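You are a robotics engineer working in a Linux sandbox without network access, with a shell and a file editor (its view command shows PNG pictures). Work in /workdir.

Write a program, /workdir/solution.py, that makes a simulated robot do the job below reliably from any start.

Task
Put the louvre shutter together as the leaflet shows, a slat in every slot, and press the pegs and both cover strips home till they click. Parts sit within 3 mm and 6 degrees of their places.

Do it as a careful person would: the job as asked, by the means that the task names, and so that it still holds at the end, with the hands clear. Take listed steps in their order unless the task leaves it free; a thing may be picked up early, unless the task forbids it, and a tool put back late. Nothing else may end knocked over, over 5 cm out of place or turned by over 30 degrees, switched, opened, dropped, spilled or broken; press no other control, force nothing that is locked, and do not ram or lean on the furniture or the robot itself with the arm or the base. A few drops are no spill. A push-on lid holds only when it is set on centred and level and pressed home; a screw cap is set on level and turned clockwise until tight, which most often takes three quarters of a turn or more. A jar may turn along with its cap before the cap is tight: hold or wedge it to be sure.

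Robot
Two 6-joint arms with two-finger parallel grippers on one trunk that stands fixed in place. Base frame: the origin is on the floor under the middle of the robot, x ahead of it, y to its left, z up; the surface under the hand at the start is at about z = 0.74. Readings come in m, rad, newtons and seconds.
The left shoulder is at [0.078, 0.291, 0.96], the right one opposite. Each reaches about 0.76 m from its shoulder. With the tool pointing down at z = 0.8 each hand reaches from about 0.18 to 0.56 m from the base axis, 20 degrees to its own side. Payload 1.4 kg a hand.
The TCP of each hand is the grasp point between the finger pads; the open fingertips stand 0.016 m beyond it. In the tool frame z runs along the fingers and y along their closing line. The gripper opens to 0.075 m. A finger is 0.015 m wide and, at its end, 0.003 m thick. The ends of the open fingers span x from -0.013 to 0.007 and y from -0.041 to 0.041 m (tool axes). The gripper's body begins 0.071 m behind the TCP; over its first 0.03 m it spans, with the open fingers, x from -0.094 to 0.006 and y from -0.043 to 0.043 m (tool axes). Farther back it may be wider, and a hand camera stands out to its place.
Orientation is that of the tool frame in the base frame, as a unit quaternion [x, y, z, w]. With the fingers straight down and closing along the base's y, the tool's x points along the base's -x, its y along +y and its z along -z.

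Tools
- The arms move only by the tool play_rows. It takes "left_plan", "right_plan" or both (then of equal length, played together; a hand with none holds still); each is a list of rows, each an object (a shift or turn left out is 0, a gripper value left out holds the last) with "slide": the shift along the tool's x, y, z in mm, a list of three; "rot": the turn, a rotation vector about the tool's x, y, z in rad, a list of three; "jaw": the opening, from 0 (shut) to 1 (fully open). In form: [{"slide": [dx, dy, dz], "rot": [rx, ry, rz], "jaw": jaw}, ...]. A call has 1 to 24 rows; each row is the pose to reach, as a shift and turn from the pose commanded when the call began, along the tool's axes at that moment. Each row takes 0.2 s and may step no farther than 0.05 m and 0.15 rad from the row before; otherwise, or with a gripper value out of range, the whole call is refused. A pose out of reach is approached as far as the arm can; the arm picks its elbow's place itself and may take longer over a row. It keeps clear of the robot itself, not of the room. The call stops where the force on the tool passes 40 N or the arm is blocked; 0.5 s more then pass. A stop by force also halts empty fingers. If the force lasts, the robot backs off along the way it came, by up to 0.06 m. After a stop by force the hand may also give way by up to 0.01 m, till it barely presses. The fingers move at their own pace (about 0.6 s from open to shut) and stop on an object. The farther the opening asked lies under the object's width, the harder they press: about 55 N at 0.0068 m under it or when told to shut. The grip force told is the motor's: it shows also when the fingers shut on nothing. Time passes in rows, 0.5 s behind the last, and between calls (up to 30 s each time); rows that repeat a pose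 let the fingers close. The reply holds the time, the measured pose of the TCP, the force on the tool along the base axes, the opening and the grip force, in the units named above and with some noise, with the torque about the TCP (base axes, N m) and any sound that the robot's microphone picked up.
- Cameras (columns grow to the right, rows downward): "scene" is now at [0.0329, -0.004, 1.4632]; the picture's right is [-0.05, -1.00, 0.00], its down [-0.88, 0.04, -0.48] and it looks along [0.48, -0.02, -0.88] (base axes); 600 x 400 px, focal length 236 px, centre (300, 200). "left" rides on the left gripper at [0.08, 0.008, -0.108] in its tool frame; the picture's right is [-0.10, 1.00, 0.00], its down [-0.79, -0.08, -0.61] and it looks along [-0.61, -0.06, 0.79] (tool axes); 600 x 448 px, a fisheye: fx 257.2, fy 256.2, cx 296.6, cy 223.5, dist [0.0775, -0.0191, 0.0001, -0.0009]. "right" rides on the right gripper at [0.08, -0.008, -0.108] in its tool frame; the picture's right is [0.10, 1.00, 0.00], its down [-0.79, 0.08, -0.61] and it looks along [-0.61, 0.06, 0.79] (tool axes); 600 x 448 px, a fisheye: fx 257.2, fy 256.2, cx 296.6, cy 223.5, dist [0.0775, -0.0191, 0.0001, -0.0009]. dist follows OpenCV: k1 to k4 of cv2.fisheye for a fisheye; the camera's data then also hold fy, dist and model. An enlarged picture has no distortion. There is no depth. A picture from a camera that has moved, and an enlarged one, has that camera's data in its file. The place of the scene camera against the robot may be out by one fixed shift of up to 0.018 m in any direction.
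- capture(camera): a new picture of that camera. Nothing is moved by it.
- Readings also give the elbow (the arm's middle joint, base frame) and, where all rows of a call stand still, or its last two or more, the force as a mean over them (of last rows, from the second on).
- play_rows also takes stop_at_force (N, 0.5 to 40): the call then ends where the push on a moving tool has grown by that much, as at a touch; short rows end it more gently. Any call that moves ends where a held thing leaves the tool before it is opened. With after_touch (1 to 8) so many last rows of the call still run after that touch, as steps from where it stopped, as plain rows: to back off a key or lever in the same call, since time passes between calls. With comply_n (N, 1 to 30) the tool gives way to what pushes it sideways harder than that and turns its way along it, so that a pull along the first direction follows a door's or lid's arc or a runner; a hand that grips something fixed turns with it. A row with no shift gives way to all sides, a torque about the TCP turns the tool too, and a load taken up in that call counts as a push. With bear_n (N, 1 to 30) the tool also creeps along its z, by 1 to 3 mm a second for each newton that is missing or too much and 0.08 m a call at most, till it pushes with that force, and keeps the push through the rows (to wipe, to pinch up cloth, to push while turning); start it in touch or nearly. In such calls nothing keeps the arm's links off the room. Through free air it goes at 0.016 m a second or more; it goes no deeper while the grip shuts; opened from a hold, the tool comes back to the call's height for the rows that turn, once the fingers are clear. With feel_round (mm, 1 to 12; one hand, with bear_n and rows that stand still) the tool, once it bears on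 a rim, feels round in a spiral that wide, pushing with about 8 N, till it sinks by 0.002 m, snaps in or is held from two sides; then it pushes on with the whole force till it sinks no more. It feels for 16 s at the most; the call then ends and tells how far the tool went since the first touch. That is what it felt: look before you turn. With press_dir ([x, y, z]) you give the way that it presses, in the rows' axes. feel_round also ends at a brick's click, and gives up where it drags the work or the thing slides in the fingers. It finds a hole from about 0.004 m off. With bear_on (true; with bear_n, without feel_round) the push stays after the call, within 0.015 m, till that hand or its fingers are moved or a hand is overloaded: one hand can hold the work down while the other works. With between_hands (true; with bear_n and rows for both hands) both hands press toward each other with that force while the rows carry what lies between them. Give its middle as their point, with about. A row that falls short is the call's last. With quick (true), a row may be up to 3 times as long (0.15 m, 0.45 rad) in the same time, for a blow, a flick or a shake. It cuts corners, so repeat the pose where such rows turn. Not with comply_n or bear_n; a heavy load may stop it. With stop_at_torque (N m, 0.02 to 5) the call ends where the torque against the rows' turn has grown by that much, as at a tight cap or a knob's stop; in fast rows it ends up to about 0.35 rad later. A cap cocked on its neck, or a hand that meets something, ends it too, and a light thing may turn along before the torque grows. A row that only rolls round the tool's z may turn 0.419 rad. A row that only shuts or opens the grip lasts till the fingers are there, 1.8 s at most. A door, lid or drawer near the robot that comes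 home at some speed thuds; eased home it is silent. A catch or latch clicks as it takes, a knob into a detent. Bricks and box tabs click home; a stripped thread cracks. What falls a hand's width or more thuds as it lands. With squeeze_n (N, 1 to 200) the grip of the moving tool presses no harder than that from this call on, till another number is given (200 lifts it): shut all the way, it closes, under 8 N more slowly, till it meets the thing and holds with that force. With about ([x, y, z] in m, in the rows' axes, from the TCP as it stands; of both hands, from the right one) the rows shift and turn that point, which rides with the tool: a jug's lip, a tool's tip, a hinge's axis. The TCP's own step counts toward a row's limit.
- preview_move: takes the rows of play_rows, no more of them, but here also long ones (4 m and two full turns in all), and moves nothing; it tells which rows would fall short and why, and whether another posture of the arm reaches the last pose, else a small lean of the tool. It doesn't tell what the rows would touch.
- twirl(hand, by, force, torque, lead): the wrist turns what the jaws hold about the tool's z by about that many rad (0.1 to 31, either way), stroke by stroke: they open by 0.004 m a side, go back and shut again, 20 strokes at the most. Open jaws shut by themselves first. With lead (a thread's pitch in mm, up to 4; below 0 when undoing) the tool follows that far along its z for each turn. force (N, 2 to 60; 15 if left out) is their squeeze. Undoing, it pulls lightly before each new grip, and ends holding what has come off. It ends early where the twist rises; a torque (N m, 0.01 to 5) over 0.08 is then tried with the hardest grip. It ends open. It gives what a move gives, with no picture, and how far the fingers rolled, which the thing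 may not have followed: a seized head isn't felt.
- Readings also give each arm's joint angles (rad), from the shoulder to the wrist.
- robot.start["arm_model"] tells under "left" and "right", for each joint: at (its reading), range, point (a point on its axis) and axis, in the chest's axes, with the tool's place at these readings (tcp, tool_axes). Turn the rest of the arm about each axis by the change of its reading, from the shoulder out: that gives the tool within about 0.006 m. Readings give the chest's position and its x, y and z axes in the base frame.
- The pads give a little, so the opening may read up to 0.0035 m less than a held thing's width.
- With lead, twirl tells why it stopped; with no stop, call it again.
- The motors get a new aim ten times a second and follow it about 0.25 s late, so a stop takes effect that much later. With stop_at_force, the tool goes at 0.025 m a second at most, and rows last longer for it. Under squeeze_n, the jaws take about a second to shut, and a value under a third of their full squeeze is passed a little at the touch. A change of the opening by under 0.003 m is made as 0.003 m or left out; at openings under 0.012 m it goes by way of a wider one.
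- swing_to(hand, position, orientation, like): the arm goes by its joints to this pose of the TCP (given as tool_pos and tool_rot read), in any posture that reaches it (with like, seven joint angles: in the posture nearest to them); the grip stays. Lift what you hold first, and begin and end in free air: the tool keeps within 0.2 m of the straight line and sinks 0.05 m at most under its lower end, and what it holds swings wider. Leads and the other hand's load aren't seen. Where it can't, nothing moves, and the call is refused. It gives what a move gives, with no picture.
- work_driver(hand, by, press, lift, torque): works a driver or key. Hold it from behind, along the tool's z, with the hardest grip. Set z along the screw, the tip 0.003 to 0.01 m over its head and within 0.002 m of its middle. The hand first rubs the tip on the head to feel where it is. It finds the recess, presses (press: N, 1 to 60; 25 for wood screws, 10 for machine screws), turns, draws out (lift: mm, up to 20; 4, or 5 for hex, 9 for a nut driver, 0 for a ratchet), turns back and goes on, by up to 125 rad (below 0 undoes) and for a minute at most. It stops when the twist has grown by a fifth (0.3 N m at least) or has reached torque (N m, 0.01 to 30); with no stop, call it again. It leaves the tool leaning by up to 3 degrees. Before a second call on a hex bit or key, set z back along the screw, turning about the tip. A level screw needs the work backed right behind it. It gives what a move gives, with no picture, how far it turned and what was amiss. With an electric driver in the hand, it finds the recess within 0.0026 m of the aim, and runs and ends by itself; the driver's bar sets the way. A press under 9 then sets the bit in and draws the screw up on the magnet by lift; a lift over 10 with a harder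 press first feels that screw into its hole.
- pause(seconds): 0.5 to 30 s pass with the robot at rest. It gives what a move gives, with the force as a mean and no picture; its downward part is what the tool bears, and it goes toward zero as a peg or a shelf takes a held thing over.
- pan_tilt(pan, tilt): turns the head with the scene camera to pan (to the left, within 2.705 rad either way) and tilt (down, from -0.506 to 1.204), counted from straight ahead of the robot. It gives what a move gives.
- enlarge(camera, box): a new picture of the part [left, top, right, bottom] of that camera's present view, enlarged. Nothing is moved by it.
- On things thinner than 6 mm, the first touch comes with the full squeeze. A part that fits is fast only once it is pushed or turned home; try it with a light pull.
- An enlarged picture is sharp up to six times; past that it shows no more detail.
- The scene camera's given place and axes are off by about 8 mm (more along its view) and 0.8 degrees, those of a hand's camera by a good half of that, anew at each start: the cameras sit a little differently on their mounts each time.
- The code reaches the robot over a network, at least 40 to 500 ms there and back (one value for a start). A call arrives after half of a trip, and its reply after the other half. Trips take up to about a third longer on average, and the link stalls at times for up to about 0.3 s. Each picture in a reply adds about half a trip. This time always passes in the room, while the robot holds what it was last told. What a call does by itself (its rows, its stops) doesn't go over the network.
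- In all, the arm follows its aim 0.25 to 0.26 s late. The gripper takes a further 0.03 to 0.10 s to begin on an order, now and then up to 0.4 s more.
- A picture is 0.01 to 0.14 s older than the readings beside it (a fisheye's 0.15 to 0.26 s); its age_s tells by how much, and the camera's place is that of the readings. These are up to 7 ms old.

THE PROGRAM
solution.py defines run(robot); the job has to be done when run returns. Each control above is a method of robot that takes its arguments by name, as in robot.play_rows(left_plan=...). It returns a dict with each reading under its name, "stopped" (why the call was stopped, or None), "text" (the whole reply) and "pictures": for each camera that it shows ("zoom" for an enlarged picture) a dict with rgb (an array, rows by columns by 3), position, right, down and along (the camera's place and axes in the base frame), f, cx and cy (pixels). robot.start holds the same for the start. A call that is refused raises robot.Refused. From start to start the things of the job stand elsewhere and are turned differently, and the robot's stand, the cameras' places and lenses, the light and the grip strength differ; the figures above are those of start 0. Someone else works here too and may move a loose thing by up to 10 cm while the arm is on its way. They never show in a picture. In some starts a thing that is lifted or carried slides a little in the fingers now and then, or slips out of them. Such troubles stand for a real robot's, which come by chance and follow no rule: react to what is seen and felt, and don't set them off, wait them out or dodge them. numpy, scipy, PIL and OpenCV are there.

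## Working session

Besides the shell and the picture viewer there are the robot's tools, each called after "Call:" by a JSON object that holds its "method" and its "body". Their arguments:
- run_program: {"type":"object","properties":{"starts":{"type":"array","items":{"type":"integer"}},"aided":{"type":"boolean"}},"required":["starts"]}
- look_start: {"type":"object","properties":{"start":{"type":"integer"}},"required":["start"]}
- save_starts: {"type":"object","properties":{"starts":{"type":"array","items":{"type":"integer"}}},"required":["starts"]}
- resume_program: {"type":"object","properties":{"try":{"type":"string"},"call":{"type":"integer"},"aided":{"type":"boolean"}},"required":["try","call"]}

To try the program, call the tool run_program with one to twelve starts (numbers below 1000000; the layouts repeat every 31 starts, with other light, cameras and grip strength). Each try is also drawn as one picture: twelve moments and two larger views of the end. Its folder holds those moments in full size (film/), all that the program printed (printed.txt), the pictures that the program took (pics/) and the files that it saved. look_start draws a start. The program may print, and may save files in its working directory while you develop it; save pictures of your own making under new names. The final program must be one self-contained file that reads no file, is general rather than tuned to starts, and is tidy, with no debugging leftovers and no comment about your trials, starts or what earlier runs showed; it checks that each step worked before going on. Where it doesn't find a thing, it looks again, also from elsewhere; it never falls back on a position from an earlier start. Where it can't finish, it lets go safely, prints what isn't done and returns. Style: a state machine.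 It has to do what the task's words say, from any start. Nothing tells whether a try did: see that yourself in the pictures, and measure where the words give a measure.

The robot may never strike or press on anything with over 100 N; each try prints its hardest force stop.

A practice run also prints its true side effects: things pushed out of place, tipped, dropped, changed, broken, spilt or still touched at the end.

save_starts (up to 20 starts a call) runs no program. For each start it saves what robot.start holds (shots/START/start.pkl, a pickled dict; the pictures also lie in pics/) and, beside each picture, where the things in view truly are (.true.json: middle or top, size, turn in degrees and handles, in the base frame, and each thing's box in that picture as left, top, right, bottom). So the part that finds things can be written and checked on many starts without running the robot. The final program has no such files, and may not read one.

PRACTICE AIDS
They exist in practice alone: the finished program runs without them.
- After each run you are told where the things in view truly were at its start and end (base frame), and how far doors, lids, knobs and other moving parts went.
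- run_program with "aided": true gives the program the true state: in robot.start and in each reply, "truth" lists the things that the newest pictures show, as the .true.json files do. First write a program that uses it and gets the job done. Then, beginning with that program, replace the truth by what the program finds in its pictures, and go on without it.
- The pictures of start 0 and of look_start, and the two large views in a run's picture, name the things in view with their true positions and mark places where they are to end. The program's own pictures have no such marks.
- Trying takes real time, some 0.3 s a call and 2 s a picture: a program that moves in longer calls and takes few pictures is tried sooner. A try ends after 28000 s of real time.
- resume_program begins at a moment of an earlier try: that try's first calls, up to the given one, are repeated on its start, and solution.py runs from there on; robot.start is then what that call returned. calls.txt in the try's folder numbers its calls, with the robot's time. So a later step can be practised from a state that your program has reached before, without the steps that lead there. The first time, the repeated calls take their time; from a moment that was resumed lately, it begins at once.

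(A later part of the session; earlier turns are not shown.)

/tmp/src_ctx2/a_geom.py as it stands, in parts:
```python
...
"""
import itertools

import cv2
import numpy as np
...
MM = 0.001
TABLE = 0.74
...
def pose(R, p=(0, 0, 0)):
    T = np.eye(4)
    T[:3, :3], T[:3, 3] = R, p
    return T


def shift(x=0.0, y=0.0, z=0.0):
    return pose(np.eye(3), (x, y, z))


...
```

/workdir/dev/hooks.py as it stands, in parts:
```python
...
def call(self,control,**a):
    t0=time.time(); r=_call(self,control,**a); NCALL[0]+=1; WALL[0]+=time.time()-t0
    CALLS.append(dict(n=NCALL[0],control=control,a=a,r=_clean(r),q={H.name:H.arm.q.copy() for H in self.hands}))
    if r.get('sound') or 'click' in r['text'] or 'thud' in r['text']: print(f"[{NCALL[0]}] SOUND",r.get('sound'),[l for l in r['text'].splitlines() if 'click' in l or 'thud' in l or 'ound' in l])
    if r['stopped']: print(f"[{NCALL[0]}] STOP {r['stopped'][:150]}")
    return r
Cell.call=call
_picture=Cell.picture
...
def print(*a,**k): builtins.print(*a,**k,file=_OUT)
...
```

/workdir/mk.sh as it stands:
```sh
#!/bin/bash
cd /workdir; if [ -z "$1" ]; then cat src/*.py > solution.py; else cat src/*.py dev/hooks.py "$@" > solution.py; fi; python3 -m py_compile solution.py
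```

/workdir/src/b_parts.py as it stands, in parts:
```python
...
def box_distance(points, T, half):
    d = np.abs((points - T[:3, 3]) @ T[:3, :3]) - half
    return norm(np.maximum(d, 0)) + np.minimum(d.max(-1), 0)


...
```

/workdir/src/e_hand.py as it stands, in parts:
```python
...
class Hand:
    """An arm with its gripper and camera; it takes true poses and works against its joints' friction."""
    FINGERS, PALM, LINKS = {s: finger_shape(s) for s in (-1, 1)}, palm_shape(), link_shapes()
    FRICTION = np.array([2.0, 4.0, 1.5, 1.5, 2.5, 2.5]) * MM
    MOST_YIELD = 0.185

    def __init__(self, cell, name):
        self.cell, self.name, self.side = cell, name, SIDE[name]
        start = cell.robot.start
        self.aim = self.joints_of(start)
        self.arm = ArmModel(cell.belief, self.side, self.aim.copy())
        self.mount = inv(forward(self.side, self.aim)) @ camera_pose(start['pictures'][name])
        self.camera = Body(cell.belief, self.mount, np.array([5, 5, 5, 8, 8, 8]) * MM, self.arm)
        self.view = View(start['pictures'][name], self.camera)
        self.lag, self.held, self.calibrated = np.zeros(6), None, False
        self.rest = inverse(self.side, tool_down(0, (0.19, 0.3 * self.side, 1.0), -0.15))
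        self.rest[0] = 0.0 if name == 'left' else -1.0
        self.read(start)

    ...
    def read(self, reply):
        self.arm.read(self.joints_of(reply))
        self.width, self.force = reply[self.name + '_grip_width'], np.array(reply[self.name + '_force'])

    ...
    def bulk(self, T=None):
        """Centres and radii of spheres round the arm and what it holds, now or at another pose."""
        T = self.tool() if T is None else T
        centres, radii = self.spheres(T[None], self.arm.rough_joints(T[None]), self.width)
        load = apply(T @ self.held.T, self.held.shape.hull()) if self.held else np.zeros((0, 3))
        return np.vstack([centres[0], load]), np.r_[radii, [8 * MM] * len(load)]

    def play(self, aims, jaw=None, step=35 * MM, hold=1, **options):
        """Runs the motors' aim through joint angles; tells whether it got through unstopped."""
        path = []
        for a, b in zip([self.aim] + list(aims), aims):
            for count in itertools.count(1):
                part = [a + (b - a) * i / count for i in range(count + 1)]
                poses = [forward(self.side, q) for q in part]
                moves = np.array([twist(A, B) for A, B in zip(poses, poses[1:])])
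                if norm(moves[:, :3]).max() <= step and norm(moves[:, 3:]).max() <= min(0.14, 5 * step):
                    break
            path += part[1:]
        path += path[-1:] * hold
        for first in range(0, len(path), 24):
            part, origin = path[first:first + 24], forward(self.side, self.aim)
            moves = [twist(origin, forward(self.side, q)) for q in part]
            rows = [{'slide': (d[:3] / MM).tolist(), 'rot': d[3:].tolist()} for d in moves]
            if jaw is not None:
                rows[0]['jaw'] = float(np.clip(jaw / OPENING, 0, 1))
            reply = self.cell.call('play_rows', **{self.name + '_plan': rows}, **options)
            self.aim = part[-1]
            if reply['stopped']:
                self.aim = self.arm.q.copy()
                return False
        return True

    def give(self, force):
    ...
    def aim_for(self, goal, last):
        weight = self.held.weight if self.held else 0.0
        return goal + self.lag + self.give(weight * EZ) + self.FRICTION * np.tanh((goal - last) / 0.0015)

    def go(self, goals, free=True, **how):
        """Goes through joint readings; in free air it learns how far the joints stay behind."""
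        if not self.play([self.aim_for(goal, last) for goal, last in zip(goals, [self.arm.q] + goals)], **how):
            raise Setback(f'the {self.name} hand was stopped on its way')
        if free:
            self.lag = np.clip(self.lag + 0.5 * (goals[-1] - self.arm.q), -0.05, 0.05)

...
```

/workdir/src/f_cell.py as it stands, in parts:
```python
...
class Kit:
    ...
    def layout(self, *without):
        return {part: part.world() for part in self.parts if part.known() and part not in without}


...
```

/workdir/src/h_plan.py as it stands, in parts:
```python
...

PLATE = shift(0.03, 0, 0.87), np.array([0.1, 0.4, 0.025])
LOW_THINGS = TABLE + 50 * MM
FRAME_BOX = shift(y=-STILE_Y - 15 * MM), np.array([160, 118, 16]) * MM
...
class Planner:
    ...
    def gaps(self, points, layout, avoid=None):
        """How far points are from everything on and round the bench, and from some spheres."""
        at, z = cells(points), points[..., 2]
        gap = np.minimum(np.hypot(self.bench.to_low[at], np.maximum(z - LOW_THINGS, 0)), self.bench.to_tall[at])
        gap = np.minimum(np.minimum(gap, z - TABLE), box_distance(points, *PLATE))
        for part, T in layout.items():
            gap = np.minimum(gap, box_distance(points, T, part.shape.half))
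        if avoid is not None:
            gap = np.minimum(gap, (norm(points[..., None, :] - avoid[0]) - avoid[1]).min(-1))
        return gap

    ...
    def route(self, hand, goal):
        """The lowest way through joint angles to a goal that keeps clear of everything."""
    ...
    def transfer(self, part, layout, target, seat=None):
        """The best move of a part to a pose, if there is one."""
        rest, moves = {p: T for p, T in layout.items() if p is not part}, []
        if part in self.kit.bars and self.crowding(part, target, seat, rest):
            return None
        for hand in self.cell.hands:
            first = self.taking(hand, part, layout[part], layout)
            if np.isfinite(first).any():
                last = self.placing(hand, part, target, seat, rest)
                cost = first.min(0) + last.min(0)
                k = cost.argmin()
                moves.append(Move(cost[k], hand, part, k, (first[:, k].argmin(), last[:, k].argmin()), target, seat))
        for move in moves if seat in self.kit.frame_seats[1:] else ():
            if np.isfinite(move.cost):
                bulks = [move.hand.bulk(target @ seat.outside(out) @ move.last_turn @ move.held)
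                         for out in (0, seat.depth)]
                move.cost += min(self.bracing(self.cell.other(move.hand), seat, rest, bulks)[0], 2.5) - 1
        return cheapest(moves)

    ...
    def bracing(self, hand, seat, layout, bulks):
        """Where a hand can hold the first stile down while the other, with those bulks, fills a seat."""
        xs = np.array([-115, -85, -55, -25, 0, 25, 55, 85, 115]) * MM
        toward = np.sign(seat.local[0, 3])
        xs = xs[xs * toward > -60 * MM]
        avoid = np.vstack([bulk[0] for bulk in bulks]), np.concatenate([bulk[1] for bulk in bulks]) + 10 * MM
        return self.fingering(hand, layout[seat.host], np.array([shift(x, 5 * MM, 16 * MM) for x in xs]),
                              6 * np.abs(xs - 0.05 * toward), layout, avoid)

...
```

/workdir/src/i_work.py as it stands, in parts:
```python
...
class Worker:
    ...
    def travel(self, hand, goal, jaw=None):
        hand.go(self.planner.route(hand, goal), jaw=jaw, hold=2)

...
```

```bash
cd /workdir; cat dev/t13.py | head -40; python3 - <<'E'
import re
def sub(fn,a,b):
    s=open(fn).read(); assert s.count(a)==1,(fn,a,s.count(a)); open(fn,'w').write(s.replace(a,b))
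sub('src/h_plan.py',"PLATE = shift(0.03, 0, 0.87), np.array([0.1, 0.4, 0.025])\n","""TRUNK = [(shift(0.03, 0, 0.818), np.array([0.14, 0.38, 0.048]))] + [
    (shift(0.06, 0.3 * side, 0.9), np.array([0.065, 0.065, 0.05])) for side in (-1, 1)]
ARMS_APART = 38 * MM
""")
sub('src/h_plan.py',"""        gap = np.minimum(np.minimum(gap, z - TABLE), box_distance(points, *PLATE))
        for part, T in layout.items():
            gap = np.minimum(gap, box_distance(points, T, part.shape.half))
""","""        gap = np.minimum(gap, z - TABLE)
        for T, half in TRUNK + [(T, part.shape.half) for part, T in layout.items()]:
            gap = np.minimum(gap, box_distance(points, T, half))
""")
sub('src/h_plan.py',"np.concatenate([bulk[1] for bulk in bulks]) + 10 * MM","np.concatenate([bulk[1] for bulk in bulks])")
sub('src/h_plan.py',"rest, bulks)[0], 2.5) - 1","rest, bulks)[0], 4) - 1")
sub('src/e_hand.py','''        """Centres and radii of spheres round the arm and what it holds, now or at another pose."""''','''        """Centres and radii of spheres that the other arm has to keep out of, now or at another pose."""''')
sub('src/e_hand.py',"np.r_[radii, [8 * MM] * len(load)]","np.r_[radii + self.ARMS_APART, [15 * MM] * len(load)]")
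sub('src/h_plan.py',"ARMS_APART = 38 * MM\n","")
sub('src/e_hand.py',"    MOST_YIELD = 0.185\n","    MOST_YIELD, ARMS_APART = 0.185, 38 * MM\n")
sub('src/e_hand.py',"""            self.aim = part[-1]
            if reply['stopped']:
                self.aim = self.arm.q.copy()
                return False
        return True
""","""            short = re.search(r'out of reach\\D*(\\d+)', reply['text'])
            if reply['stopped'] or short:
                self.aim = self.arm.q.copy() if reply['stopped'] else ([self.aim] + part)[int(short[1]) - 1]
                self.adrift = True
                return False
            self.aim = part[-1]
        return True

    def anchor(self):
        \"\"\"In free air, finds again where the motors aim after a call that ended early.\"\"\"
        if self.adrift:
            self.aim, self.adrift = self.aim_for(self.arm.q, self.arm.q), False
""")
sub('src/e_hand.py',"self.lag, self.held, self.calibrated = np.zeros(6), None, False","self.lag, self.held, self.calibrated, self.adrift = np.zeros(6), None, False, False")
sub('src/a_geom.py',"import itertools\n","import itertools\nimport re\n")
sub('src/i_work.py',"        hand.go(self.planner.route(hand, goal), jaw=jaw, hold=2)","        hand.anchor()\n        hand.go(self.planner.route(hand, goal), jaw=jaw, hold=2)")
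sub('dev/hooks.py',"    return r\nCell.call","    if 'out of reach' in r['text']: print(f\"[{NCALL[0]}] SHORT\",[l[50:] for l in r['text'].splitlines() if 'out of reach' in l])\n    return r\nCell.call")
E
ls /tmp/surv*.pkl | wc -l
```

```text
exec(open('/workdir/dev/lib.py').read())
def picture_of(c,P,site,layout):
    im=np.zeros(GRID.shape[:2]+(3,),np.uint8); b=c.bench
    im[b.room>0]=(60,100,60); im[b.to_low==0]=(120,120,120); im[b.to_tall==0]=(200,60,60)
    for p,T in layout.items(): cv2.fillConvexPoly(im,outline(apply(T,block(p.shape.half))),(230,200,120) if p.grasps else (110,70,40))
    for p,T in layout.items():
        if p.grasps: cv2.fillConvexPoly(im,outline(apply(T,block(p.shape.half))),(230,200,120))
    if site is not None:
        for s in c.kit.frame_seats: cv2.polylines(im,[outline(apply(site@s.local,block(c.kit.suiting(s)[0].shape.half)))],True,(0,255,255) if s.depth else (255,0,255))
    return np.ascontiguousarray(im.transpose(1,0,2)[::-1,::-1])[60:]
if __name__=='__main__':
  for s in map(int,sys.argv[1:]):
    c=pickle.load(open(f'/tmp/surv{s}.pkl','rb')); k=Kit(Belief()); [setattr(a,'grasps',b.grasps) for a,b in zip(c.kit.parts,k.parts)]; P=Planner(c,c.bench); t=time.time(); lay=c.kit.layout(); print('== start',s,'front %.3f left %.3f'%(c.bench.front,c.bench.left_edge))
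    try: site=P.choose_site()
    except Exception as e: print('ERR',repr(e)); site=None
    cv2.imwrite(f'/tmp/site{s}.png',picture_of(c,P,site,lay)[...,::-1]); o=[]
    if site is not None:
        seats=list(c.kit.seats)
        for _ in range(30):
            m=P.next_move(lay,site,seats[0])
            if not m: o.append('FAIL:'+seats.pop(0).name)
            else:
                o.append(f"{m.hand.name[0].upper()}{m.part.name[:2]}{'' if m.seat else '*'}:{m.cost:.1f}"); lay[m.part]=m.target
                if m.seat: m.seat.part,m.part.seat=m.part,seats.pop(0)
            if not seats: break
    print(' '.join(o),f'{time.time()-t:.0f}s',flush=True)
20
```

```bash
cd /workdir; sed -i 's/TRUNK = \[(shift(0.03, 0, 0.818)/TRUNK = [(shift(0.03, 0, 0.818)/' src/h_plan.py; export OMP_NUM_THREADS=1 OPENBLAS_NUM_THREADS=1; (python3 dev/t13.py 0 1 2 3 4 5 6 7 8 9 > /tmp/pl_a.txt 2>&1 &); python3 dev/t13.py 10 11 12 13 14 15 16 17 18 19 > /tmp/pl_b.txt 2>&1; sleep 20; cat /tmp/pl_a.txt /tmp/pl_b.txt | grep -v '^site'
```

```text
== start 0 front 0.174 left 0.458
Rst:3.0 Lra:1.6 Rra:1.3 Rst:1.6 Rpe:1.0 Rpe:1.5 Rpe:0.7 Rpe:0.8 Lsl:1.1 Lsl:1.1 Lsl:1.0 Lsl:1.1 Lsl:1.1 Lsl:1.1 Lsl:1.1 Lsl:1.1 Lsl:1.2 Lst:1.8 Lst:2.2 42s
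== start 1 front 0.264 left 0.470
Rst:3.9 Lra:1.4 Rra:1.5 Rst:1.6 Rpe:0.9 Rpe:1.6 Rpe:0.8 Rpe:0.9 Lsl:1.2 Lsl:1.1 Lsl:1.1 Lsl:1.1 Lsl:1.2 Lsl:1.2 Lsl:1.2 Lsl:1.4 Lsl:1.8 Lst:2.2 Lst:2.5 29s
== start 2 front 0.222 left 0.490
Rra*:2.5 Lst:2.5 Lra:1.6 Rra:1.2 Rst:2.2 Rpe:0.9 Lpe:1.8 Rpe:0.7 Rpe:0.9 Lsl:1.2 Lsl:1.1 Lsl:1.1 Lsl:1.1 Lsl:1.2 Lsl:1.2 Lsl:1.3 Lsl:1.6 Lsl:2.0 Lst:2.0 Lst:2.4 46s
== start 3 front 0.250 left 0.506
Lst:1.4 Lra:2.0 Rra:3.0 Rst:1.8 Rpe:1.4 Rpe:2.2 Rpe:0.8 Rpe:1.0 Lsl:1.1 Lsl:1.1 Lsl:1.1 Lsl:1.1 Lsl:1.1 Lsl:1.2 Lsl:1.4 Lsl:1.7 Lsl:2.2 Lst:1.8 Lst:2.2 29s
== start 4 front 0.298 left 0.500
Rst*:3.4 Lst:1.7 Rra:5.1 Rra:1.7 Rst:1.8 Rpe:1.1 Rpe:2.2 Rpe:0.8 Rpe:1.0 Lsl:1.2 Lsl:1.2 Lsl:1.2 Lsl:1.2 Lsl:1.2 Lsl:1.3 Lsl:1.4 Lsl:1.8 Lsl:2.2 Lst:1.9 Lst:2.4 23s
== start 5 front 0.306 left 0.502
Rst:1.9 Lra:3.9 Rra:1.5 Rst:2.1 Rpe:1.2 Lpe:2.1 Rpe:0.8 Rpe:1.0 Lsl:1.2 Lsl:1.2 Lsl:1.2 Lsl:1.2 Lsl:1.3 Lsl:1.3 Lsl:1.4 Lsl:1.8 Lsl:2.3 Lst:2.0 Lst:2.4 24s
== start 6 front 0.182 left 0.442
Rst:1.4 Lra:3.4 Rra:1.4 Rst:2.2 Rpe:0.8 Rpe:1.0 Rpe:0.8 Rpe:0.9 Lsl:1.1 Lsl:1.1 Lsl:1.1 Lsl:1.1 Lsl:1.1 Lsl:1.1 Lsl:1.1 Lsl:1.1 Lsl:1.2 Lst:1.9 Lst:2.3 29s
== start 7 front 0.272 left 0.402
Rst:1.2 Lra:3.3 Rra:1.3 Rst:1.9 Rpe:0.9 Rpe:1.4 Rpe:0.7 Rpe:0.8 Lsl:1.3 Lsl:1.3 Lsl:1.2 Lsl:1.2 Lsl:1.3 Lsl:1.4 Lsl:1.5 Lsl:1.6 Lsl:2.0 Lst:2.2 Lst:2.5 23s
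== start 8 front 0.226 left 0.458
Rst:3.0 Lra:1.7 Rra:1.5 Rst:1.6 Rpe:0.9 Rpe:1.5 Rpe:0.7 Rpe:0.8 Lsl:1.1 Lsl:1.1 Lsl:1.1 Lsl:1.1 Lsl:1.1 Lsl:1.2 Lsl:1.2 Lsl:1.3 Lsl:1.6 Lst:1.9 Lst:2.2 20s
== start 10 front 0.310 left 0.490
Rra*:3.7 Rst:1.9 Lra:2.5 Rra:3.3 Rst:1.9 Rpe:1.5 Lpe:2.5 Rpe:0.8 Rpe:1.1 Lsl:1.2 Lsl:1.2 Lsl:1.3 Lsl:1.3 Lsl:1.5 Lsl:1.9 Lsl:2.4 Lsl:3.1 Lsl:4.0 Lst:2.1 Lst:2.4 35s
== start 11 front 0.272 left 0.438
Rst:2.7 Lra:1.7 Rra:1.6 Rst:2.1 Rpe:0.9 Rpe:1.8 Rpe:0.7 Rpe:1.0 Lsl:1.3 Lsl:1.2 Lsl:1.2 Lsl:1.2 Lsl:1.2 Lsl:1.3 Lsl:1.3 Lsl:1.7 Lsl:2.1 Lst:2.2 Lst:2.5 24s
== start 12 front 0.330 left 0.502
Rra*:3.4 FAIL:stile Rra:4.8 FAIL:rail Rra*:3.5 FAIL:stile Rpe:0.9 Rpe:1.9 Rpe:1.0 Rpe:2.2 Lsl:1.4 Lsl:1.4 Lsl:1.4 Lsl:1.3 Lsl:1.4 Lsl:1.4 Lsl:1.6 Lsl:1.9 Lsl:2.5 Lst:2.3 Lst:2.7 35s
== start 13 front 0.284 left 0.384
Rra*:2.6 Rst:1.9 Rra:4.6 Rra:4.2 Rst*:4.4 Lst:1.6 Rpe:0.8 Rpe:1.4 Rpe:0.8 Rpe:1.2 Lsl:1.5 Lsl:1.5 Lsl:1.4 Lsl:1.4 Lsl:1.4 Lsl:1.8 Lsl:2.2 Lsl:2.6 Lsl:3.2 Lst:2.3 Lst:3.4 34s
== start 14 front 0.302 left 0.410
Rra*:2.7 Rst:2.8 Lra:2.2 Rra:2.5 Rst*:4.7 Lst:1.5 Rpe:0.8 Rpe:1.4 Rpe:1.0 Rpe:2.2 Lsl:1.8 Lsl:1.4 Lsl:1.3 Lsl:1.3 Lsl:1.3 Lsl:1.4 Lsl:1.8 Lsl:2.1 Lsl:2.6 Lst:2.5 Lst:2.6 31s
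== start 15 front 0.330 left 0.438
Rra*:3.3 Lra*:3.7 Rst:3.4 Lra:1.5 Rra:2.1 Rst*:4.6 Lst:2.0 Rpe:0.9 Rpe:1.9 Rpe:0.9 Rpe:1.7 Lsl:1.9 Lsl:1.9 Lsl:1.7 Lsl:1.7 Lsl:1.7 Lsl:2.0 Lsl:2.6 Lsl:3.2 Lsl:4.0 Lst:2.2 Lst:2.8 20s
== start 16 front 0.320 left 0.394
Rst:3.4 Lra:2.0 Rra:1.6 Rst:2.0 Rpe:0.9 Rpe:1.4 Rpe:0.8 Rpe:1.0 Lsl:2.1 Lsl:1.9 Lsl:1.8 Lsl:1.7 Lsl:1.7 Lsl:2.0 Lsl:2.4 Lsl:3.0 Lsl:3.9 Lst:2.3 Lst:3.3 23s
== start 17 front 0.182 left 0.460
Lst:1.4 Lra:1.8 Rra:1.1 FAIL:stile Rpe:1.0 Rpe:1.3 Rpe:0.8 Rpe:0.8 Lsl:1.1 Lsl:1.1 Lsl:1.1 Lsl:1.1 Lsl:1.1 Lsl:1.1 Lsl:1.2 Lsl:1.2 Lsl:1.3 Lst:2.2 Lst:2.7 22s
== start 18 front 0.326 left 0.496
Lra*:3.6 Rst:2.1 Lra:2.1 Rra:3.7 FAIL:stile Rpe:1.5 Lpe:2.4 Rpe:1.1 Rpe:2.7 Lsl:2.2 Lsl:2.0 Lsl:1.8 Lsl:1.7 Lsl:1.8 Lsl:1.9 Lsl:2.1 Lsl:2.5 Lsl:3.0 Lst:2.3 Lst:3.4 10s
== start 19 front 0.202 left 0.438
Rst:1.3 Lra:1.7 Rra:1.2 Rst:1.7 Rpe:0.9 Rpe:1.0 Rpe:0.8 Rpe:0.8 Lsl:1.1 Lsl:1.1 Lsl:1.1 Lsl:1.1 Lsl:1.1 Lsl:1.1 Lsl:1.2 Lsl:1.3 Lsl:1.4 Lst:2.1 Lst:2.4 28s
```

```bash
cd /workdir; echo "RESUME=None; UNTIL=19" > /tmp/cfg.py; ./mk.sh /tmp/cfg.py dev/j0.py
```

```text
(no output)
```

Call:
{"method": "run_program", "body": {"starts": [6,8,19], "aided": true}}

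```text
start 6: the program ran to its end; ended at 146 s after 51 calls; force stops 0; side effects: lv rail is still touched; picture: runs/028_start6/film.png
truly, at the start (base frame, m): slotted stile middle [0.527, -0.131, 0.756], turned -86.0 degrees; slotted stile middle [0.467, -0.409, 0.756], turned -11.0 degrees; tenoned rail middle [0.426, -0.183, 0.756], turned -19.0 degrees; tenoned rail middle [0.435, -0.322, 0.756], turned -89.0 degrees; louvre slat middle [0.255, 0.192, 0.768], turned 2.0 degrees; louvre slat middle [0.288, 0.194, 0.768], turned 2.0 degrees; louvre slat middle [0.321, 0.195, 0.768], turned 2.0 degrees; louvre slat middle [0.354, 0.196, 0.768], turned 2.0 degrees; louvre slat middle [0.387, 0.198, 0.768], turned 2.0 degrees; louvre slat middle [0.42, 0.199, 0.768], turned 2.0 degrees; louvre slat middle [0.453, 0.201, 0.768], turned 2.0 degrees; louvre slat middle [0.486, 0.202, 0.768], turned 2.0 degrees; louvre slat middle [0.519, 0.203, 0.768], turned 2.0 degrees; walnut peg middle [0.248, -0.192, 0.765], turned 96.0 degrees; walnut peg middle [0.251, -0.224, 0.765], turned 96.0 degrees; walnut peg middle [0.255, -0.256, 0.765], turned 96.0 degrees
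truly, at the end (base frame, m): slotted stile middle [0.293, -0.113, 0.756], turned 110.0 degrees; slotted stile middle [0.467, -0.409, 0.756], turned -11.0 degrees; tenoned rail middle [0.344, 0.05, 0.803], turned 109.0 degrees; tenoned rail middle [0.435, -0.322, 0.756], turned -89.0 degrees; louvre slat middle [0.255, 0.192, 0.768], turned 2.0 degrees; louvre slat middle [0.288, 0.194, 0.768], turned 2.0 degrees; louvre slat middle [0.321, 0.195, 0.768], turned 2.0 degrees; louvre slat middle [0.354, 0.196, 0.768], turned 2.0 degrees; louvre slat middle [0.387, 0.198, 0.768], turned 2.0 degrees; louvre slat middle [0.42, 0.199, 0.768], turned 2.0 degrees; louvre slat middle [0.453, 0.201, 0.768], turned 2.0 degrees; louvre slat middle [0.486, 0.202, 0.768], turned 2.0 degrees; louvre slat middle [0.519, 0.203, 0.768], turned 2.0 degrees; walnut peg middle [0.248, -0.192, 0.765], turned 96.0 degrees; walnut peg middle [0.251, -0.224, 0.765], turned 96.0 degrees; walnut peg middle [0.255, -0.256, 0.765], turned 96.0 degrees

start 8: the program ran to its end; ended at 365 s after 184 calls; force stops 0; side effects: lv stile front is still touched; picture: runs/028_start8/film.png
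truly, at the start (base frame, m): slotted stile middle [0.567, -0.046, 0.756], turned -98.0 degrees; slotted stile middle [0.47, -0.457, 0.756], turned -2.0 degrees; tenoned rail middle [0.405, -0.145, 0.756], turned -147.0 degrees; tenoned rail middle [0.564, -0.324, 0.756], turned 64.0 degrees; louvre slat middle [0.303, 0.205, 0.768], turned 0.0 degrees; louvre slat middle [0.336, 0.205, 0.768], turned 0.0 degrees; louvre slat middle [0.369, 0.205, 0.768], turned 0.0 degrees; louvre slat middle [0.402, 0.206, 0.768], turned 0.0 degrees; louvre slat middle [0.435, 0.206, 0.768], turned 0.0 degrees; louvre slat middle [0.468, 0.206, 0.768], turned 0.0 degrees; louvre slat middle [0.501, 0.206, 0.768], turned 0.0 degrees; louvre slat middle [0.534, 0.206, 0.768], turned 0.0 degrees; louvre slat middle [0.567, 0.207, 0.768], turned 0.0 degrees; walnut peg middle [0.268, -0.279, 0.765], turned 111.0 degrees; walnut peg middle [0.279, -0.309, 0.765], turned 111.0 degrees; walnut peg middle [0.291, -0.339, 0.765], turned 111.0 degrees
truly, at the end (base frame, m): slotted stile middle [0.457, -0.384, 0.788], turned -84.0 degrees; slotted stile middle [0.295, -0.4, 0.796], turned -87.0 degrees; tenoned rail middle [0.384, -0.526, 0.764], turned 95.0 degrees; tenoned rail middle [0.366, -0.259, 0.819], turned -85.0 degrees; louvre slat middle [0.303, 0.205, 0.768], turned 0.0 degrees; louvre slat middle [0.336, 0.205, 0.768], turned 0.0 degrees; louvre slat middle [0.369, 0.205, 0.768], turned 0.0 degrees; louvre slat middle [0.402, 0.206, 0.768], turned 0.0 degrees; louvre slat middle [0.435, 0.206, 0.768], turned 0.0 degrees; louvre slat middle [0.468, 0.206, 0.768], turned 0.0 degrees; louvre slat middle [0.501, 0.206, 0.768], turned 0.0 degrees; louvre slat middle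 [0.534, 0.206, 0.768], turned 0.0 degrees; louvre slat middle [0.567, 0.207, 0.768], turned 0.0 degrees; walnut peg middle [0.268, -0.279, 0.765], turned 111.0 degrees; walnut peg middle [0.28, -0.309, 0.765], turned 111.0 degrees; walnut peg middle [0.291, -0.339, 0.765], turned 111.0 degrees

start 19: the program ran to its end; ended at 133 s after 48 calls; force stops 0; side effects: lv rail is still touched; picture: runs/028_start19/film.png
truly, at the start (base frame, m): slotted stile middle [0.344, -0.036, 0.756], turned -61.0 degrees; slotted stile middle [0.502, -0.377, 0.756], turned 12.0 degrees; tenoned rail middle [0.538, 0.024, 0.756], turned 38.0 degrees; tenoned rail middle [0.452, -0.257, 0.756], turned -64.0 degrees; louvre slat middle [0.317, 0.2, 0.768], turned 4.0 degrees; louvre slat middle [0.35, 0.202, 0.768], turned 4.0 degrees; louvre slat middle [0.383, 0.205, 0.768], turned 4.0 degrees; louvre slat middle [0.416, 0.207, 0.768], turned 4.0 degrees; louvre slat middle [0.448, 0.21, 0.768], turned 4.0 degrees; louvre slat middle [0.481, 0.212, 0.768], turned 4.0 degrees; louvre slat middle [0.514, 0.215, 0.768], turned 4.0 degrees; louvre slat middle [0.547, 0.217, 0.768], turned 4.0 degrees; louvre slat middle [0.58, 0.22, 0.768], turned 4.0 degrees; walnut peg middle [0.267, -0.264, 0.765], turned 108.0 degrees; walnut peg middle [0.277, -0.294, 0.765], turned 108.0 degrees; walnut peg middle [0.287, -0.325, 0.765], turned 108.0 degrees
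truly, at the end (base frame, m): slotted stile middle [0.261, -0.052, 0.756], turned 89.0 degrees; slotted stile middle [0.502, -0.377, 0.756], turned 12.0 degrees; tenoned rail middle [0.375, 0.087, 0.805], turned 89.0 degrees; tenoned rail middle [0.452, -0.257, 0.756], turned -64.0 degrees; louvre slat middle [0.317, 0.2, 0.768], turned 4.0 degrees; louvre slat middle [0.35, 0.202, 0.768], turned 4.0 degrees; louvre slat middle [0.383, 0.205, 0.768], turned 4.0 degrees; louvre slat middle [0.416, 0.207, 0.768], turned 4.0 degrees; louvre slat middle [0.448, 0.21, 0.768], turned 4.0 degrees; louvre slat middle [0.481, 0.212, 0.768], turned 4.0 degrees; louvre slat middle [0.514, 0.215, 0.768], turned 4.0 degrees; louvre slat middle [0.547, 0.217, 0.768], turned 4.0 degrees; louvre slat middle [0.58, 0.22, 0.768], turned 4.0 degrees; walnut peg middle [0.267, -0.264, 0.765], turned 108.0 degrees; walnut peg middle [0.277, -0.294, 0.765], turned 108.0 degrees; walnut peg middle [0.287, -0.325, 0.765], turned 108.0 degrees
```

```bash
cd /workdir; for s in 6 19; do tail -22 runs/028_start$s/out.txt | cut -c1-200; done; cut -c1-170 runs/028_start8/out.txt
```

```text
30 look stile:0.80/174/0.6
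35 r laid [-0.3 -0.4 -2.   0.7 -6.4  3.4] F [-0.3 -0.2  4. ] w 35.6
39 look stile:0.75/266/2.7
=== 39 rail left rail True 3.2 roll 0.2 held [20.   0.  11.8] pitch 0.64
42 look rail:0.93/141/5.6
44 look rail:0.92/150/0.4
46 l at grasp [ 0.4  1.   0.5  0.5 -4.2  2.5] F [-0.8  2.5  0.1] w 52.0
47 l gripped [-2.7  2.8 -0.8 -6.8 -7.7 -1.9] F [-0.5  0.7  1.7] w 35.6
48 l lifted F [-0.3  0.2 -0.4] w 35.6
51 look rail:0.78/115/1.1 stile:0.00/0/0.0
Traceback (most recent call last):
  File "solution.py", line 1842, in run
    steps(c,UNTIL)
    ~~~~~^^^^^^^^^
  File "solution.py", line 1835, in steps
    if m.seat and m.seat.depth: w.insert(m)
                                ~~~~~~~~^^^
  File "solution.py", line 1716, in insert
    raise Setback('the frame is not where it was')
<run_path>.Setback: the frame is not where it was

wall calls/pics [204. 107.] cpu 70
29 look stile:0.66/144/1.3
31 r laid [-1.6 -0.5 -0.3  2.7 -4.1  0.5] F [0.  0.6 2.5] w 35.7
35 look stile:0.78/219/1.9
=== 35 rail left rail True 1.8 roll 0.0 held [20.  0.  8.] pitch 0.48
38 look rail:0.87/184/2.1
40 look rail:0.91/176/1.3
44 l at grasp [-2.4  0.3 -1.   0.6 -4.2  5.2] F [-1.5  0.7 -1.2] w 48.0
45 l gripped [-2.7  0.6 -1.2 -0.7 -7.3  2.2] F [ 1.5 -1.4  0.8] w 35.4
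46 l lifted F [ 0.   0.5 -0.4] w 35.4
48 look rail:0.84/126/0.6 stile:0.00/0/0.0
Traceback (most recent call last):
  File "solution.py", line 1842, in run
    steps(c,UNTIL)
    ~~~~~^^^^^^^^^
  File "solution.py", line 1835, in steps
    if m.seat and m.seat.depth: w.insert(m)
                                ~~~~~~~~^^^
  File "solution.py", line 1716, in insert
    raise Setback('the frame is not where it was')
<run_path>.Setback: the frame is not where it was

wall calls/pics [178. 105.] cpu 73
site [ 0.361 -0.045] 90 0.036 7.9 44.0
site [ 0.391 -0.075] 100 0.035 8.4 45.0
site [ 0.406 -0.105] 110 0.036 8.4 45.8
site [ 0.406 -0.15 ] 110 0.036 8.7 46.6
site [ 0.406 -0.045] 90 0.036 9.3 53.8
13 calibrate stile:0.83/363/18.4 rail:0.87/241/2.3 rail:0.73/248/0.4 stile:0.83/106/0.5
17 calibrate stile:0.94/239/23.2 rail:0.76/249/5.4 stile:0.94/233/0.6 rail:0.79/233/0.3
=== 18 stile right stile True 3.0 roll 0.0 held [90.  0.  8.] pitch -0.25
20 look stile:0.97/190/2.2
22 look stile:0.96/178/2.0
23 r at grasp [-0.6  0.3 -1.3  1.7  5.5  1.3] F [-0.9 -1.3 -0.2] w 47.9
24 r gripped [-0.5 -0.2 -1.   2.6  1.   0. ] F [-2.1 -0.4  1.2] w 35.6
25 r lifted F [ 1.3  0.  -2.2] w 35.6
route [-0.034 -0.06  -0.055 -0.027 -0.07 ]
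28 look stile:0.80/124/3.1
31 r laid [ 0.3  0.6 -4.2 -0.5  2.4 -5. ] F [-1.5 -2.   2.9] w 35.6
35 look stile:0.87/189/4.3
=== 35 rail left rail True 1.7 roll 0.0 held [-20.   0.   8.] pitch 0.48
39 look rail:0.90/184/5.9
41 look rail:0.87/176/1.4
43 l at grasp [ 2.   0.4 -0.1 -0.3  3.6 -0.4] F [-0.4  1.5  0.3] w 47.9
44 l gripped [1.1 0.1 0.1 0.5 1.5 0.3] F [-2.   0.6  0.9] w 35.3
45 l lifted F [-0.2  1.  -0.3] w 35.3
47 look rail:0.84/147/0.2 stile:0.92/159/9.2
brace 0.8 [-25.2   4.5  32. ]
49 look stile:0.88/438/1.1
55 r braced [-0.7 -0.8  1.   6.5 -5.4 -2.7] F [ 0.5  0.6 15. ] w 0.0
58 look rail:0.90/118/0.1 stile:0.95/116/1.7
60 l ready [-0.2  0.3 -0.1 -0.9 -0.   0.4] F [-0.4  0.3  0.9] w 35.3
61 l drive 0.0 25.5 [ -0.4  -0.6  -0.8  -2.9 -10.2  -0.7] F [1.3 0.  0.3] w 35.3
62 l drive 0.7 21.6 [ -0.2  -1.1  -0.5  -0.2 -10.1   3.7] F [0.4 0.5 1.6] w 35.3
63 l drive 1.2 19.7 [-0.1 -1.  -0.2  1.4 -2.9  3.8] F [ 1.4 -0.7 -0.1] w 35.3
64 l drive 0.0 16.3 [ -0.4  -1.   -1.    0.6 -13.6  -0.3] F [ 0.4 -0.9  0.9] w 35.3
65 l drive 0.9 10.7 [-0.2 -1.1 -0.4 -0.1 -6.7  2.5] F [ 0.7  0.1 -0.5] w 35.3
66 l drive 1.4 3.3 [-0.1 -1.3 -0.2  1.2 -1.6  3.7] F [ 1.  -0.4  2.8] w 35.3
67 l drive 1.7 0.1 [-0.1 -1.  -0.3  4.3 -0.5  6. ] F [-0.6 -0.7  0.9] w 35.3
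68 look rail:0.99/65/0.0 stile:0.91/201/1.0
69 l squared [ 0.8 -1.2 -0.2  5.8  4.2  7.6] F [ 3.5 -0.4  2.3] w 35.3
73 look stile:0.91/227/1.1 rail:0.98/92/1.2
   seated rail [-0.9 -0.7 -0.1  0.4  1.3 -7.6]
=== 75 rail right rail True 1.5 roll 0.0 held [-20.   0.   8.] pitch 0.25
78 look rail:0.91/196/0.7
80 look rail:0.87/186/1.1
83 r at grasp [2.6 0.3 1.4 6.1 4.4 4.7] F [-1.2  0.6  0.1] w 48.2
84 r gripped [ 1.6  0.2  1.8  5.6  4.8 -1.5] F [0.3 0.7 0.6] w 35.3
85 r lifted F [ 0.6  0.3 -1.6] w 35.3
87 look rail:0.91/147/0.7 stile:0.97/140/1.3 rail:0.92/117/0.8
brace 0.9 [25.2  4.5 32. ]
89 look stile:0.90/404/1.1
92 l braced [-0.7  0.2  1.8 -6.4 -2.9  0. ] F [ 0.3 -1.3 16.2] w 0.0
95 look rail:0.88/127/0.1 stile:0.99/95/0.5 rail:0.83/88/0.2
95 r ready [ 0.5 -0.   0.3  3.8  0.6 -2.6] F [-0.9 -0.1  0.7] w 35.3
96 r drive 0.0 23.9 [ 0.   0.4 -0.   1.6 -2.4 -3.5] F [ 0.8 -0.4 -0.3] w 35.3
97 r drive 0.4 21.3 [ 0.  -0.1 -0.1  0.3 -6.  -2.7] F [0.7 0.3 0.8] w 35.3
98 r drive 0.8 19.6 [ 0.   0.2  0.   1.4 -4.2 -3.7] F [ 1.8 -1.   1.5] w 35.3
99 r drive 0.0 14.8 [-0.   0.2 -0.2 -0.5 -6.6 -5.4] F [1.8 0.9 1.2] w 35.3
100 r drive 0.5 7.6 [ 0.   0.4 -0.  -1.2 -2.6 -4.2] F [1.4 0.1 1. ] w 35.3
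101 r drive 0.7 0.1 [-0.   0.5 -0.1 -2.8 -0.5 -5.4] F [ 1.3 -0.3  1.1] w 35.3
102 look rail:0.98/64/0.0 stile:0.91/209/0.5 rail:0.73/92/0.3
103 r squared [ 1.4  0.  -0.  -0.2  8.4 -4.5] F [2.9 0.3 0.6] w 35.3
107 look stile:0.89/235/0.5 rail:0.91/103/0.6 rail:0.81/95/0.2
   seated rail [ 0.3  0.4 -0.3 -0.4  0.7  5.1]
=== 109 stile right stile True 1.6 roll 0.0 held [-30.   0.   8.] pitch 0.25
112 look stile:0.97/295/2.6
114 look stile:0.97/286/0.6
115 r at grasp [ 2.  -0.6 -0.9 -2.7  3.2  0.3] F [-0.3  0.8  0.4] w 48.2
116 r gripped [ 2.   0.5 -0.2 -1.7  5.1  0. ] F [-2.  -0.8  0.4] w 35.6
117 r lifted F [ 0.3  0.1 -1.6] w 35.6
119 look stile:0.92/159/0.9 stile:0.93/318/1.9 rail:0.99/49/0.4 rail:0.70/38/0.2
brace 0.9 [85.4  4.6 32. ]
121 look stile:0.93/302/1.4
126 l braced [ 0.4  1.3  1.3 -2.7 -6.   3.3] F [ 0.9  0.5 15.2] w 0.0
129 look stile:0.92/180/0.0 stile:0.91/209/1.0 rail:0.91/52/0.4 rail:0.35/16/0.3
132 r ready [-0.3 -0.8 -0.7  3.6 -1.9 -2.2] F [-0.2 -0.4 -0.2] w 35.6
133 r drive 0.0 27.1 [-0.4  0.2 -1.  14.8 -3.5 -3.2] F [2.6 0.6 0.1] w 35.6
134 r drive 0.7 25.8 [-0.3  0.5 -1.  23.9 -2.3 -8.7] F [ 2.5  0.7 -0.5] w 35.6
135 r drive 1.7 25.0 [-0.2  0.6 -1.  22.4 -1.1 -9.3] F [ 3.2 -1.1 -0.4] w 35.6
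136 r drive 2.6 23.1 [  0.2   0.8  -0.9  15.5   0.  -10.5] F [ 2.1  0.1 -0.5] w 35.6
137 r drive 3.2 22.3 [ -0.4   1.8  -0.6  10.4  -1.6 -18.8] F [4.2 0.1 0.5] w 35.6
138 r drive 3.5 21.5 [  0.2   2.4  -0.7   2.8  -0.7 -23.8] F [3.9 0.5 0.4] w 35.6
139 look stile:0.93/171/0.0 stile:0.82/208/4.7 rail:0.86/51/0.8 rail:0.29/23/0.1
142 look stile:0.91/180/0.0 stile:0.83/207/3.3 rail:0.89/45/0.2 rail:0.28/22/0.4
145 r ready [-0.5 -0.  -0.8 -2.6 -3.5  0.5] F [-1.6 -0.1 -0.5] w 35.6
146 r drive 0.0 28.6 [-1.9  0.3 -0.9 22.1 -3.9 -6.5] F [2.8 0.2 1.4] w 35.6
147 r drive 1.0 26.0 [-1.8  0.4 -0.8 22.9 -4.6 -4.3] F [3.3 0.1 0.1] w 35.6
148 r drive 1.8 24.9 [-1.6  0.3 -0.8 22.3 -3.7 -7.1] F [ 3.6  0.3 -1. ] w 35.6
149 r drive 2.7 23.9 [ -1.3   0.7  -0.8  18.9  -1.6 -10.5] F [ 1.2 -1.   0.2] w 35.6
150 r drive 3.5 23.4 [ -1.2   1.2  -0.8  15.4  -3.  -13.9] F [4.7 0.4 0.9] w 35.6
151 r drive 3.5 23.4 [ -1.2   1.2  -0.8  15.2  -2.9 -13.9] F [3.  0.1 0.8] w 35.6
152 look stile:0.93/173/0.0 stile:0.66/212/8.5 rail:0.85/48/0.7 rail:0.32/18/0.2
155 look stile:0.91/180/0.0 stile:0.07/207/0.5 rail:0.33/43/1.9 rail:0.19/16/0.2
158 r ready [-0.9  0.9 -0.8 -0.4 -1.9  3.1] F [0.1 2.5 2.8] w 35.6
159 r drive 0.0 27.5 [-1.4  0.4 -0.3 19.1 -3.5 -3.6] F [1.  0.8 1.9] w 35.6
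160 r drive 0.9 26.1 [-1.6  0.2 -0.3 21.2 -4.8 -5.8] F [1.9 0.7 2.5] w 35.6
161 r drive 1.9 20.6 [-0.8  0.1 -0.   7.3 -4.9 -2.1] F [2.  0.4 1.9] w 35.6
162 r drive 2.2 19.2 [-0.9  0.4 -0.2  2.8 -4.2  1.7] F [1.7 0.1 1.2] w 35.6
163 r drive 0.0 18.8 [-0.7  0.3 -0.4 21.6 -4.4 -4.4] F [0.8 0.4 1.3] w 35.6
164 r drive 1.1 17.4 [-0.8  1.  -0.6 22.1 -5.1 -0.7] F [2.8 0.8 0.7] w 35.6
165 r drive 2.1 12.1 [-0.2  1.4 -0.   5.4 -3.6  7.2] F [ 1.3 -0.7  1.1] w 35.6
166 r drive 2.6 5.8 [-0.1  0.9 -0.3  1.3 -2.4  5.1] F [2.  0.3 0.5] w 35.6
167 r drive 2.9 3.8 [ 0.1  0.5 -0.2 11.7 -3.3 -0.7] F [3.1 0.7 2.1] w 35.6
168 r drive 3.6 2.9 [ 0.1  0.3 -0.3 12.3 -1.4 -2.1] F [3.  0.2 0.8] w 35.6
169 r drive 4.4 2.5 [ 0.1  0.2 -0.3 11.  -0.8 -2.1] F [ 3.4  0.  -0.7] w 35.6
170 r drive 5.2 2.3 [ 0.2  0.2 -0.2  8.5 -1.4 -1.3] F [5.  0.  0.6] w 35.6
171 r drive 6.0 2.1 [ 0.1  0.5 -0.4  7.3 -1.9  1. ] F [ 5.5 -0.3  1.4] w 35.6
172 r drive 6.0 2.1 [ 0.1  0.5 -0.4  7.3 -1.9  1. ] F [6.6 0.7 0.9] w 35.6
173 look stile:0.92/156/0.0 stile:0.86/224/1.9 rail:0.97/23/0.6 rail:0.00/0/0.0
174 r squared [-2.  -2.   0.2  9.5 -1.6 -4.1] F [ 0.8 -0.9 -0.4] w 35.6
178 look stile:0.88/250/4.7 stile:0.93/212/2.3 rail:0.97/29/0.7 rail:0.54/20/0.5
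   seated stile [ 0.8 -0.2  0.7 -0.5  1.2  1.6]
=== 180 peg right peg True 0.9 roll 0 held [ 0.5  0.  28.5] pitch 0.0
184 look peg holder:0.29/106/2.4 peg:0.00/53/0.1 peg:0.00/53/0.0 peg:0.00/40/0.0
Traceback (most recent call last):
  File "solution.py", line 1842, in run
    steps(c,UNTIL)
    ~~~~~^^^^^^^^^
  File "solution.py", line 1834, in steps
    w.park(c.other(m.hand)); w.fetch(m)
                             ~~~~~~~^^^
  File "solution.py", line 1601, in fetch
    raise Setback(f'the {part.name} is not where it was')
<run_path>.Setback: the peg is not where it was

wall calls/pics [887. 169.] cpu 82
```

View /workdir/runs/028_start8/film.png

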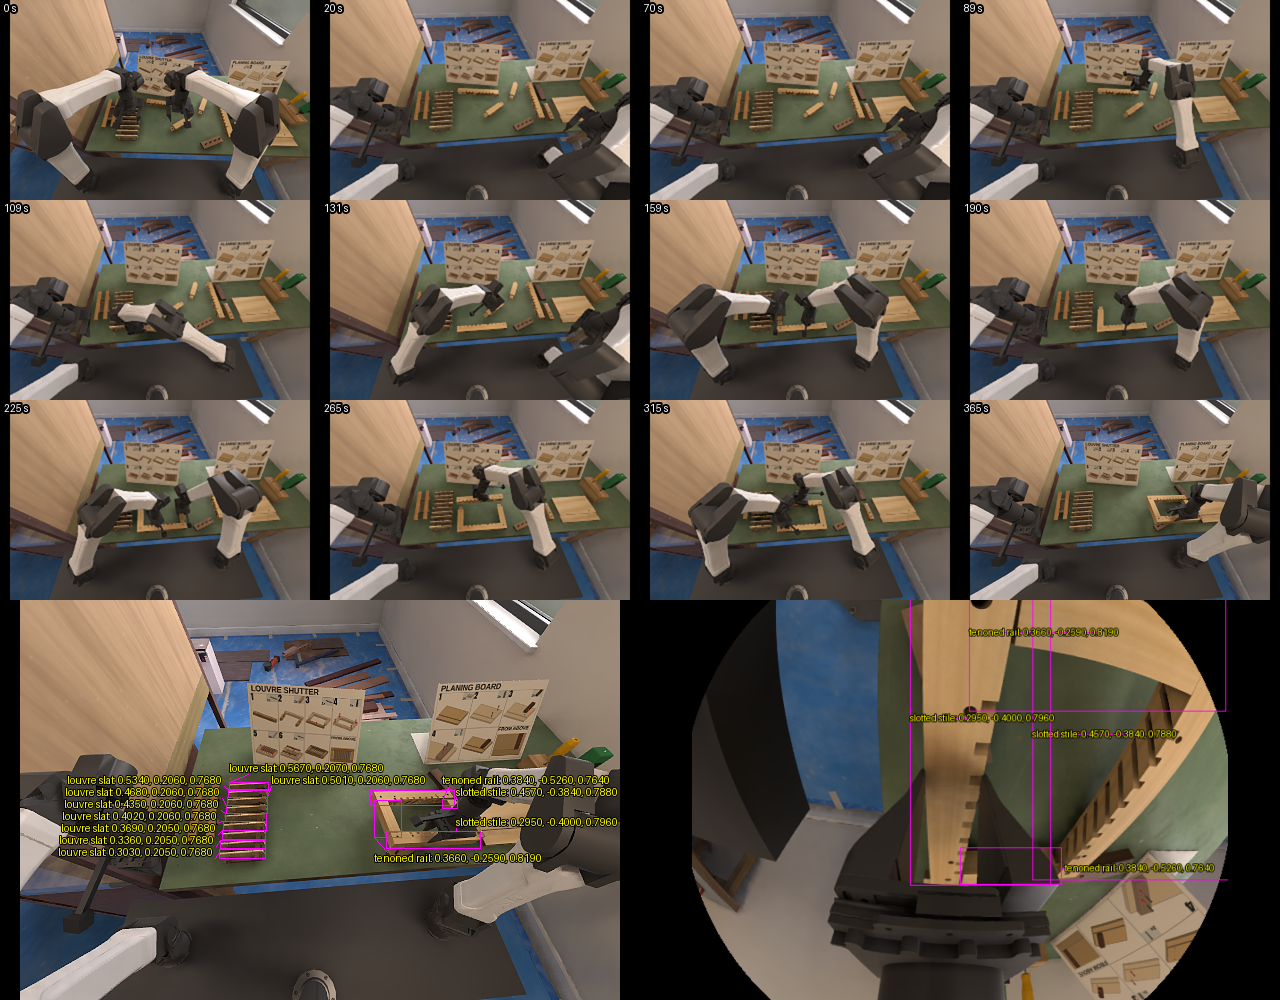

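```bash
cd /workdir; cat dev/lib.py; python3 - <<'E'
import pickle,numpy as np,cv2
L=pickle.load(open('runs/028_start8/log.pkl','rb')); L6=pickle.load(open('runs/028_start6/log.pkl','rb')); L19=pickle.load(open('runs/028_start19/log.pkl','rb'))
g={l['n']:l['pic']['rgb'] for l in L}
ims=[g[129],g[139],g[152],g[155],L6[-1]['pic']['rgb'],L19[-1]['pic']['rgb']]
cv2.imwrite('/tmp/v.png',np.vstack([np.hstack(ims[:2]),np.hstack(ims[2:4]),np.hstack(ims[4:])])[...,::-1])
E
```

```text
import glob,pickle,sys,time,json
for _f in sorted(glob.glob('/workdir/src/*.py')): exec(compile(open(_f).read(),_f,'exec'))
SEEN=[]; NCALL=[0]
np.set_printoptions(precision=4,suppress=True,linewidth=170)
def save(ims,cols=1,fn='/tmp/a.png'):
    w=max(i.shape[1] for i in ims); rows=[]
    for k in range(0,len(ims),cols):
        h=max(i.shape[0] for i in ims[k:k+cols]); r=np.zeros((h,w*cols,3),np.uint8)
        for j,i in enumerate(ims[k:k+cols]): r[:i.shape[0],j*w:j*w+i.shape[1]]=np.clip(i,0,255) if i.ndim==3 else np.clip(i,0,255)[...,None]
        rows.append(r)
    cv2.imwrite(fn,np.vstack(rows)[...,::-1])
def log_of(s): return pickle.load(open(f'/workdir/runs/{"011" if s<10 else "012"}_start{s}/log.pkl','rb'))
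def draw_fit(im,f,sc=1,col=(0,255,0)):
    if len(f.edges)<1: return im
    px,n,J=f.project(f.offset); w,s=f.measure(px,n,3)
    for u,a,b in zip(px,w,s): cv2.circle(im,tuple(np.round((u+.5)*sc-.5).astype(int).tolist()),1 if sc>1 else 0,col if b>0 and abs(a)<1 else (255,0,0),-1)
    return im
def rectify(v,T,ax,lim,res,at=0):
    a=np.arange(lim[0],lim[1],res); b=np.arange(lim[2],lim[3],res)[::-1]
    X=np.full((len(b),len(a),3),float(at)); X[...,ax[0]]=a[None]; X[...,ax[1]]=b[:,None]
    u=v.project(apply(T,X)); im=cv2.remap(v.rgb,u[...,0].astype(np.float32),u[...,1].astype(np.float32),cv2.INTER_CUBIC)
    return np.clip(im,0,255).astype(np.uint8),a,b
def grid(im,a,b,step=.005):
    im=im.copy()
    for x in np.arange(np.ceil(a.min()/step),a.max()/step):
        i=int(np.argmin(abs(a-x*step))); im[::4,i]=(0,255,255) if x%2==0 else (0,120,255)
        if x%2==0: cv2.putText(im,f'{x*step*1000:.0f}',(i+1,10),0,.35,(255,255,255))
    for y in np.arange(np.ceil(b.min()/step),b.max()/step):
        i=int(np.argmin(abs(b-y*step))); im[i,::4]=(0,255,255) if y%2==0 else (0,120,255)
        if y%2==0: cv2.putText(im,f'{y*step*1000:.0f}',(1,i-1),0,.35,(255,255,255))
    return im
import types
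def load_state(fn):
    m=types.ModuleType('<run_path>'); m.__dict__.update(globals()); sys.modules['<run_path>']=m
    return pickle.load(open(fn,'rb'))[0]
def log_at(run): return {l['n']:l for l in pickle.load(open(f'/workdir/runs/{run}/log.pkl','rb'))}
```

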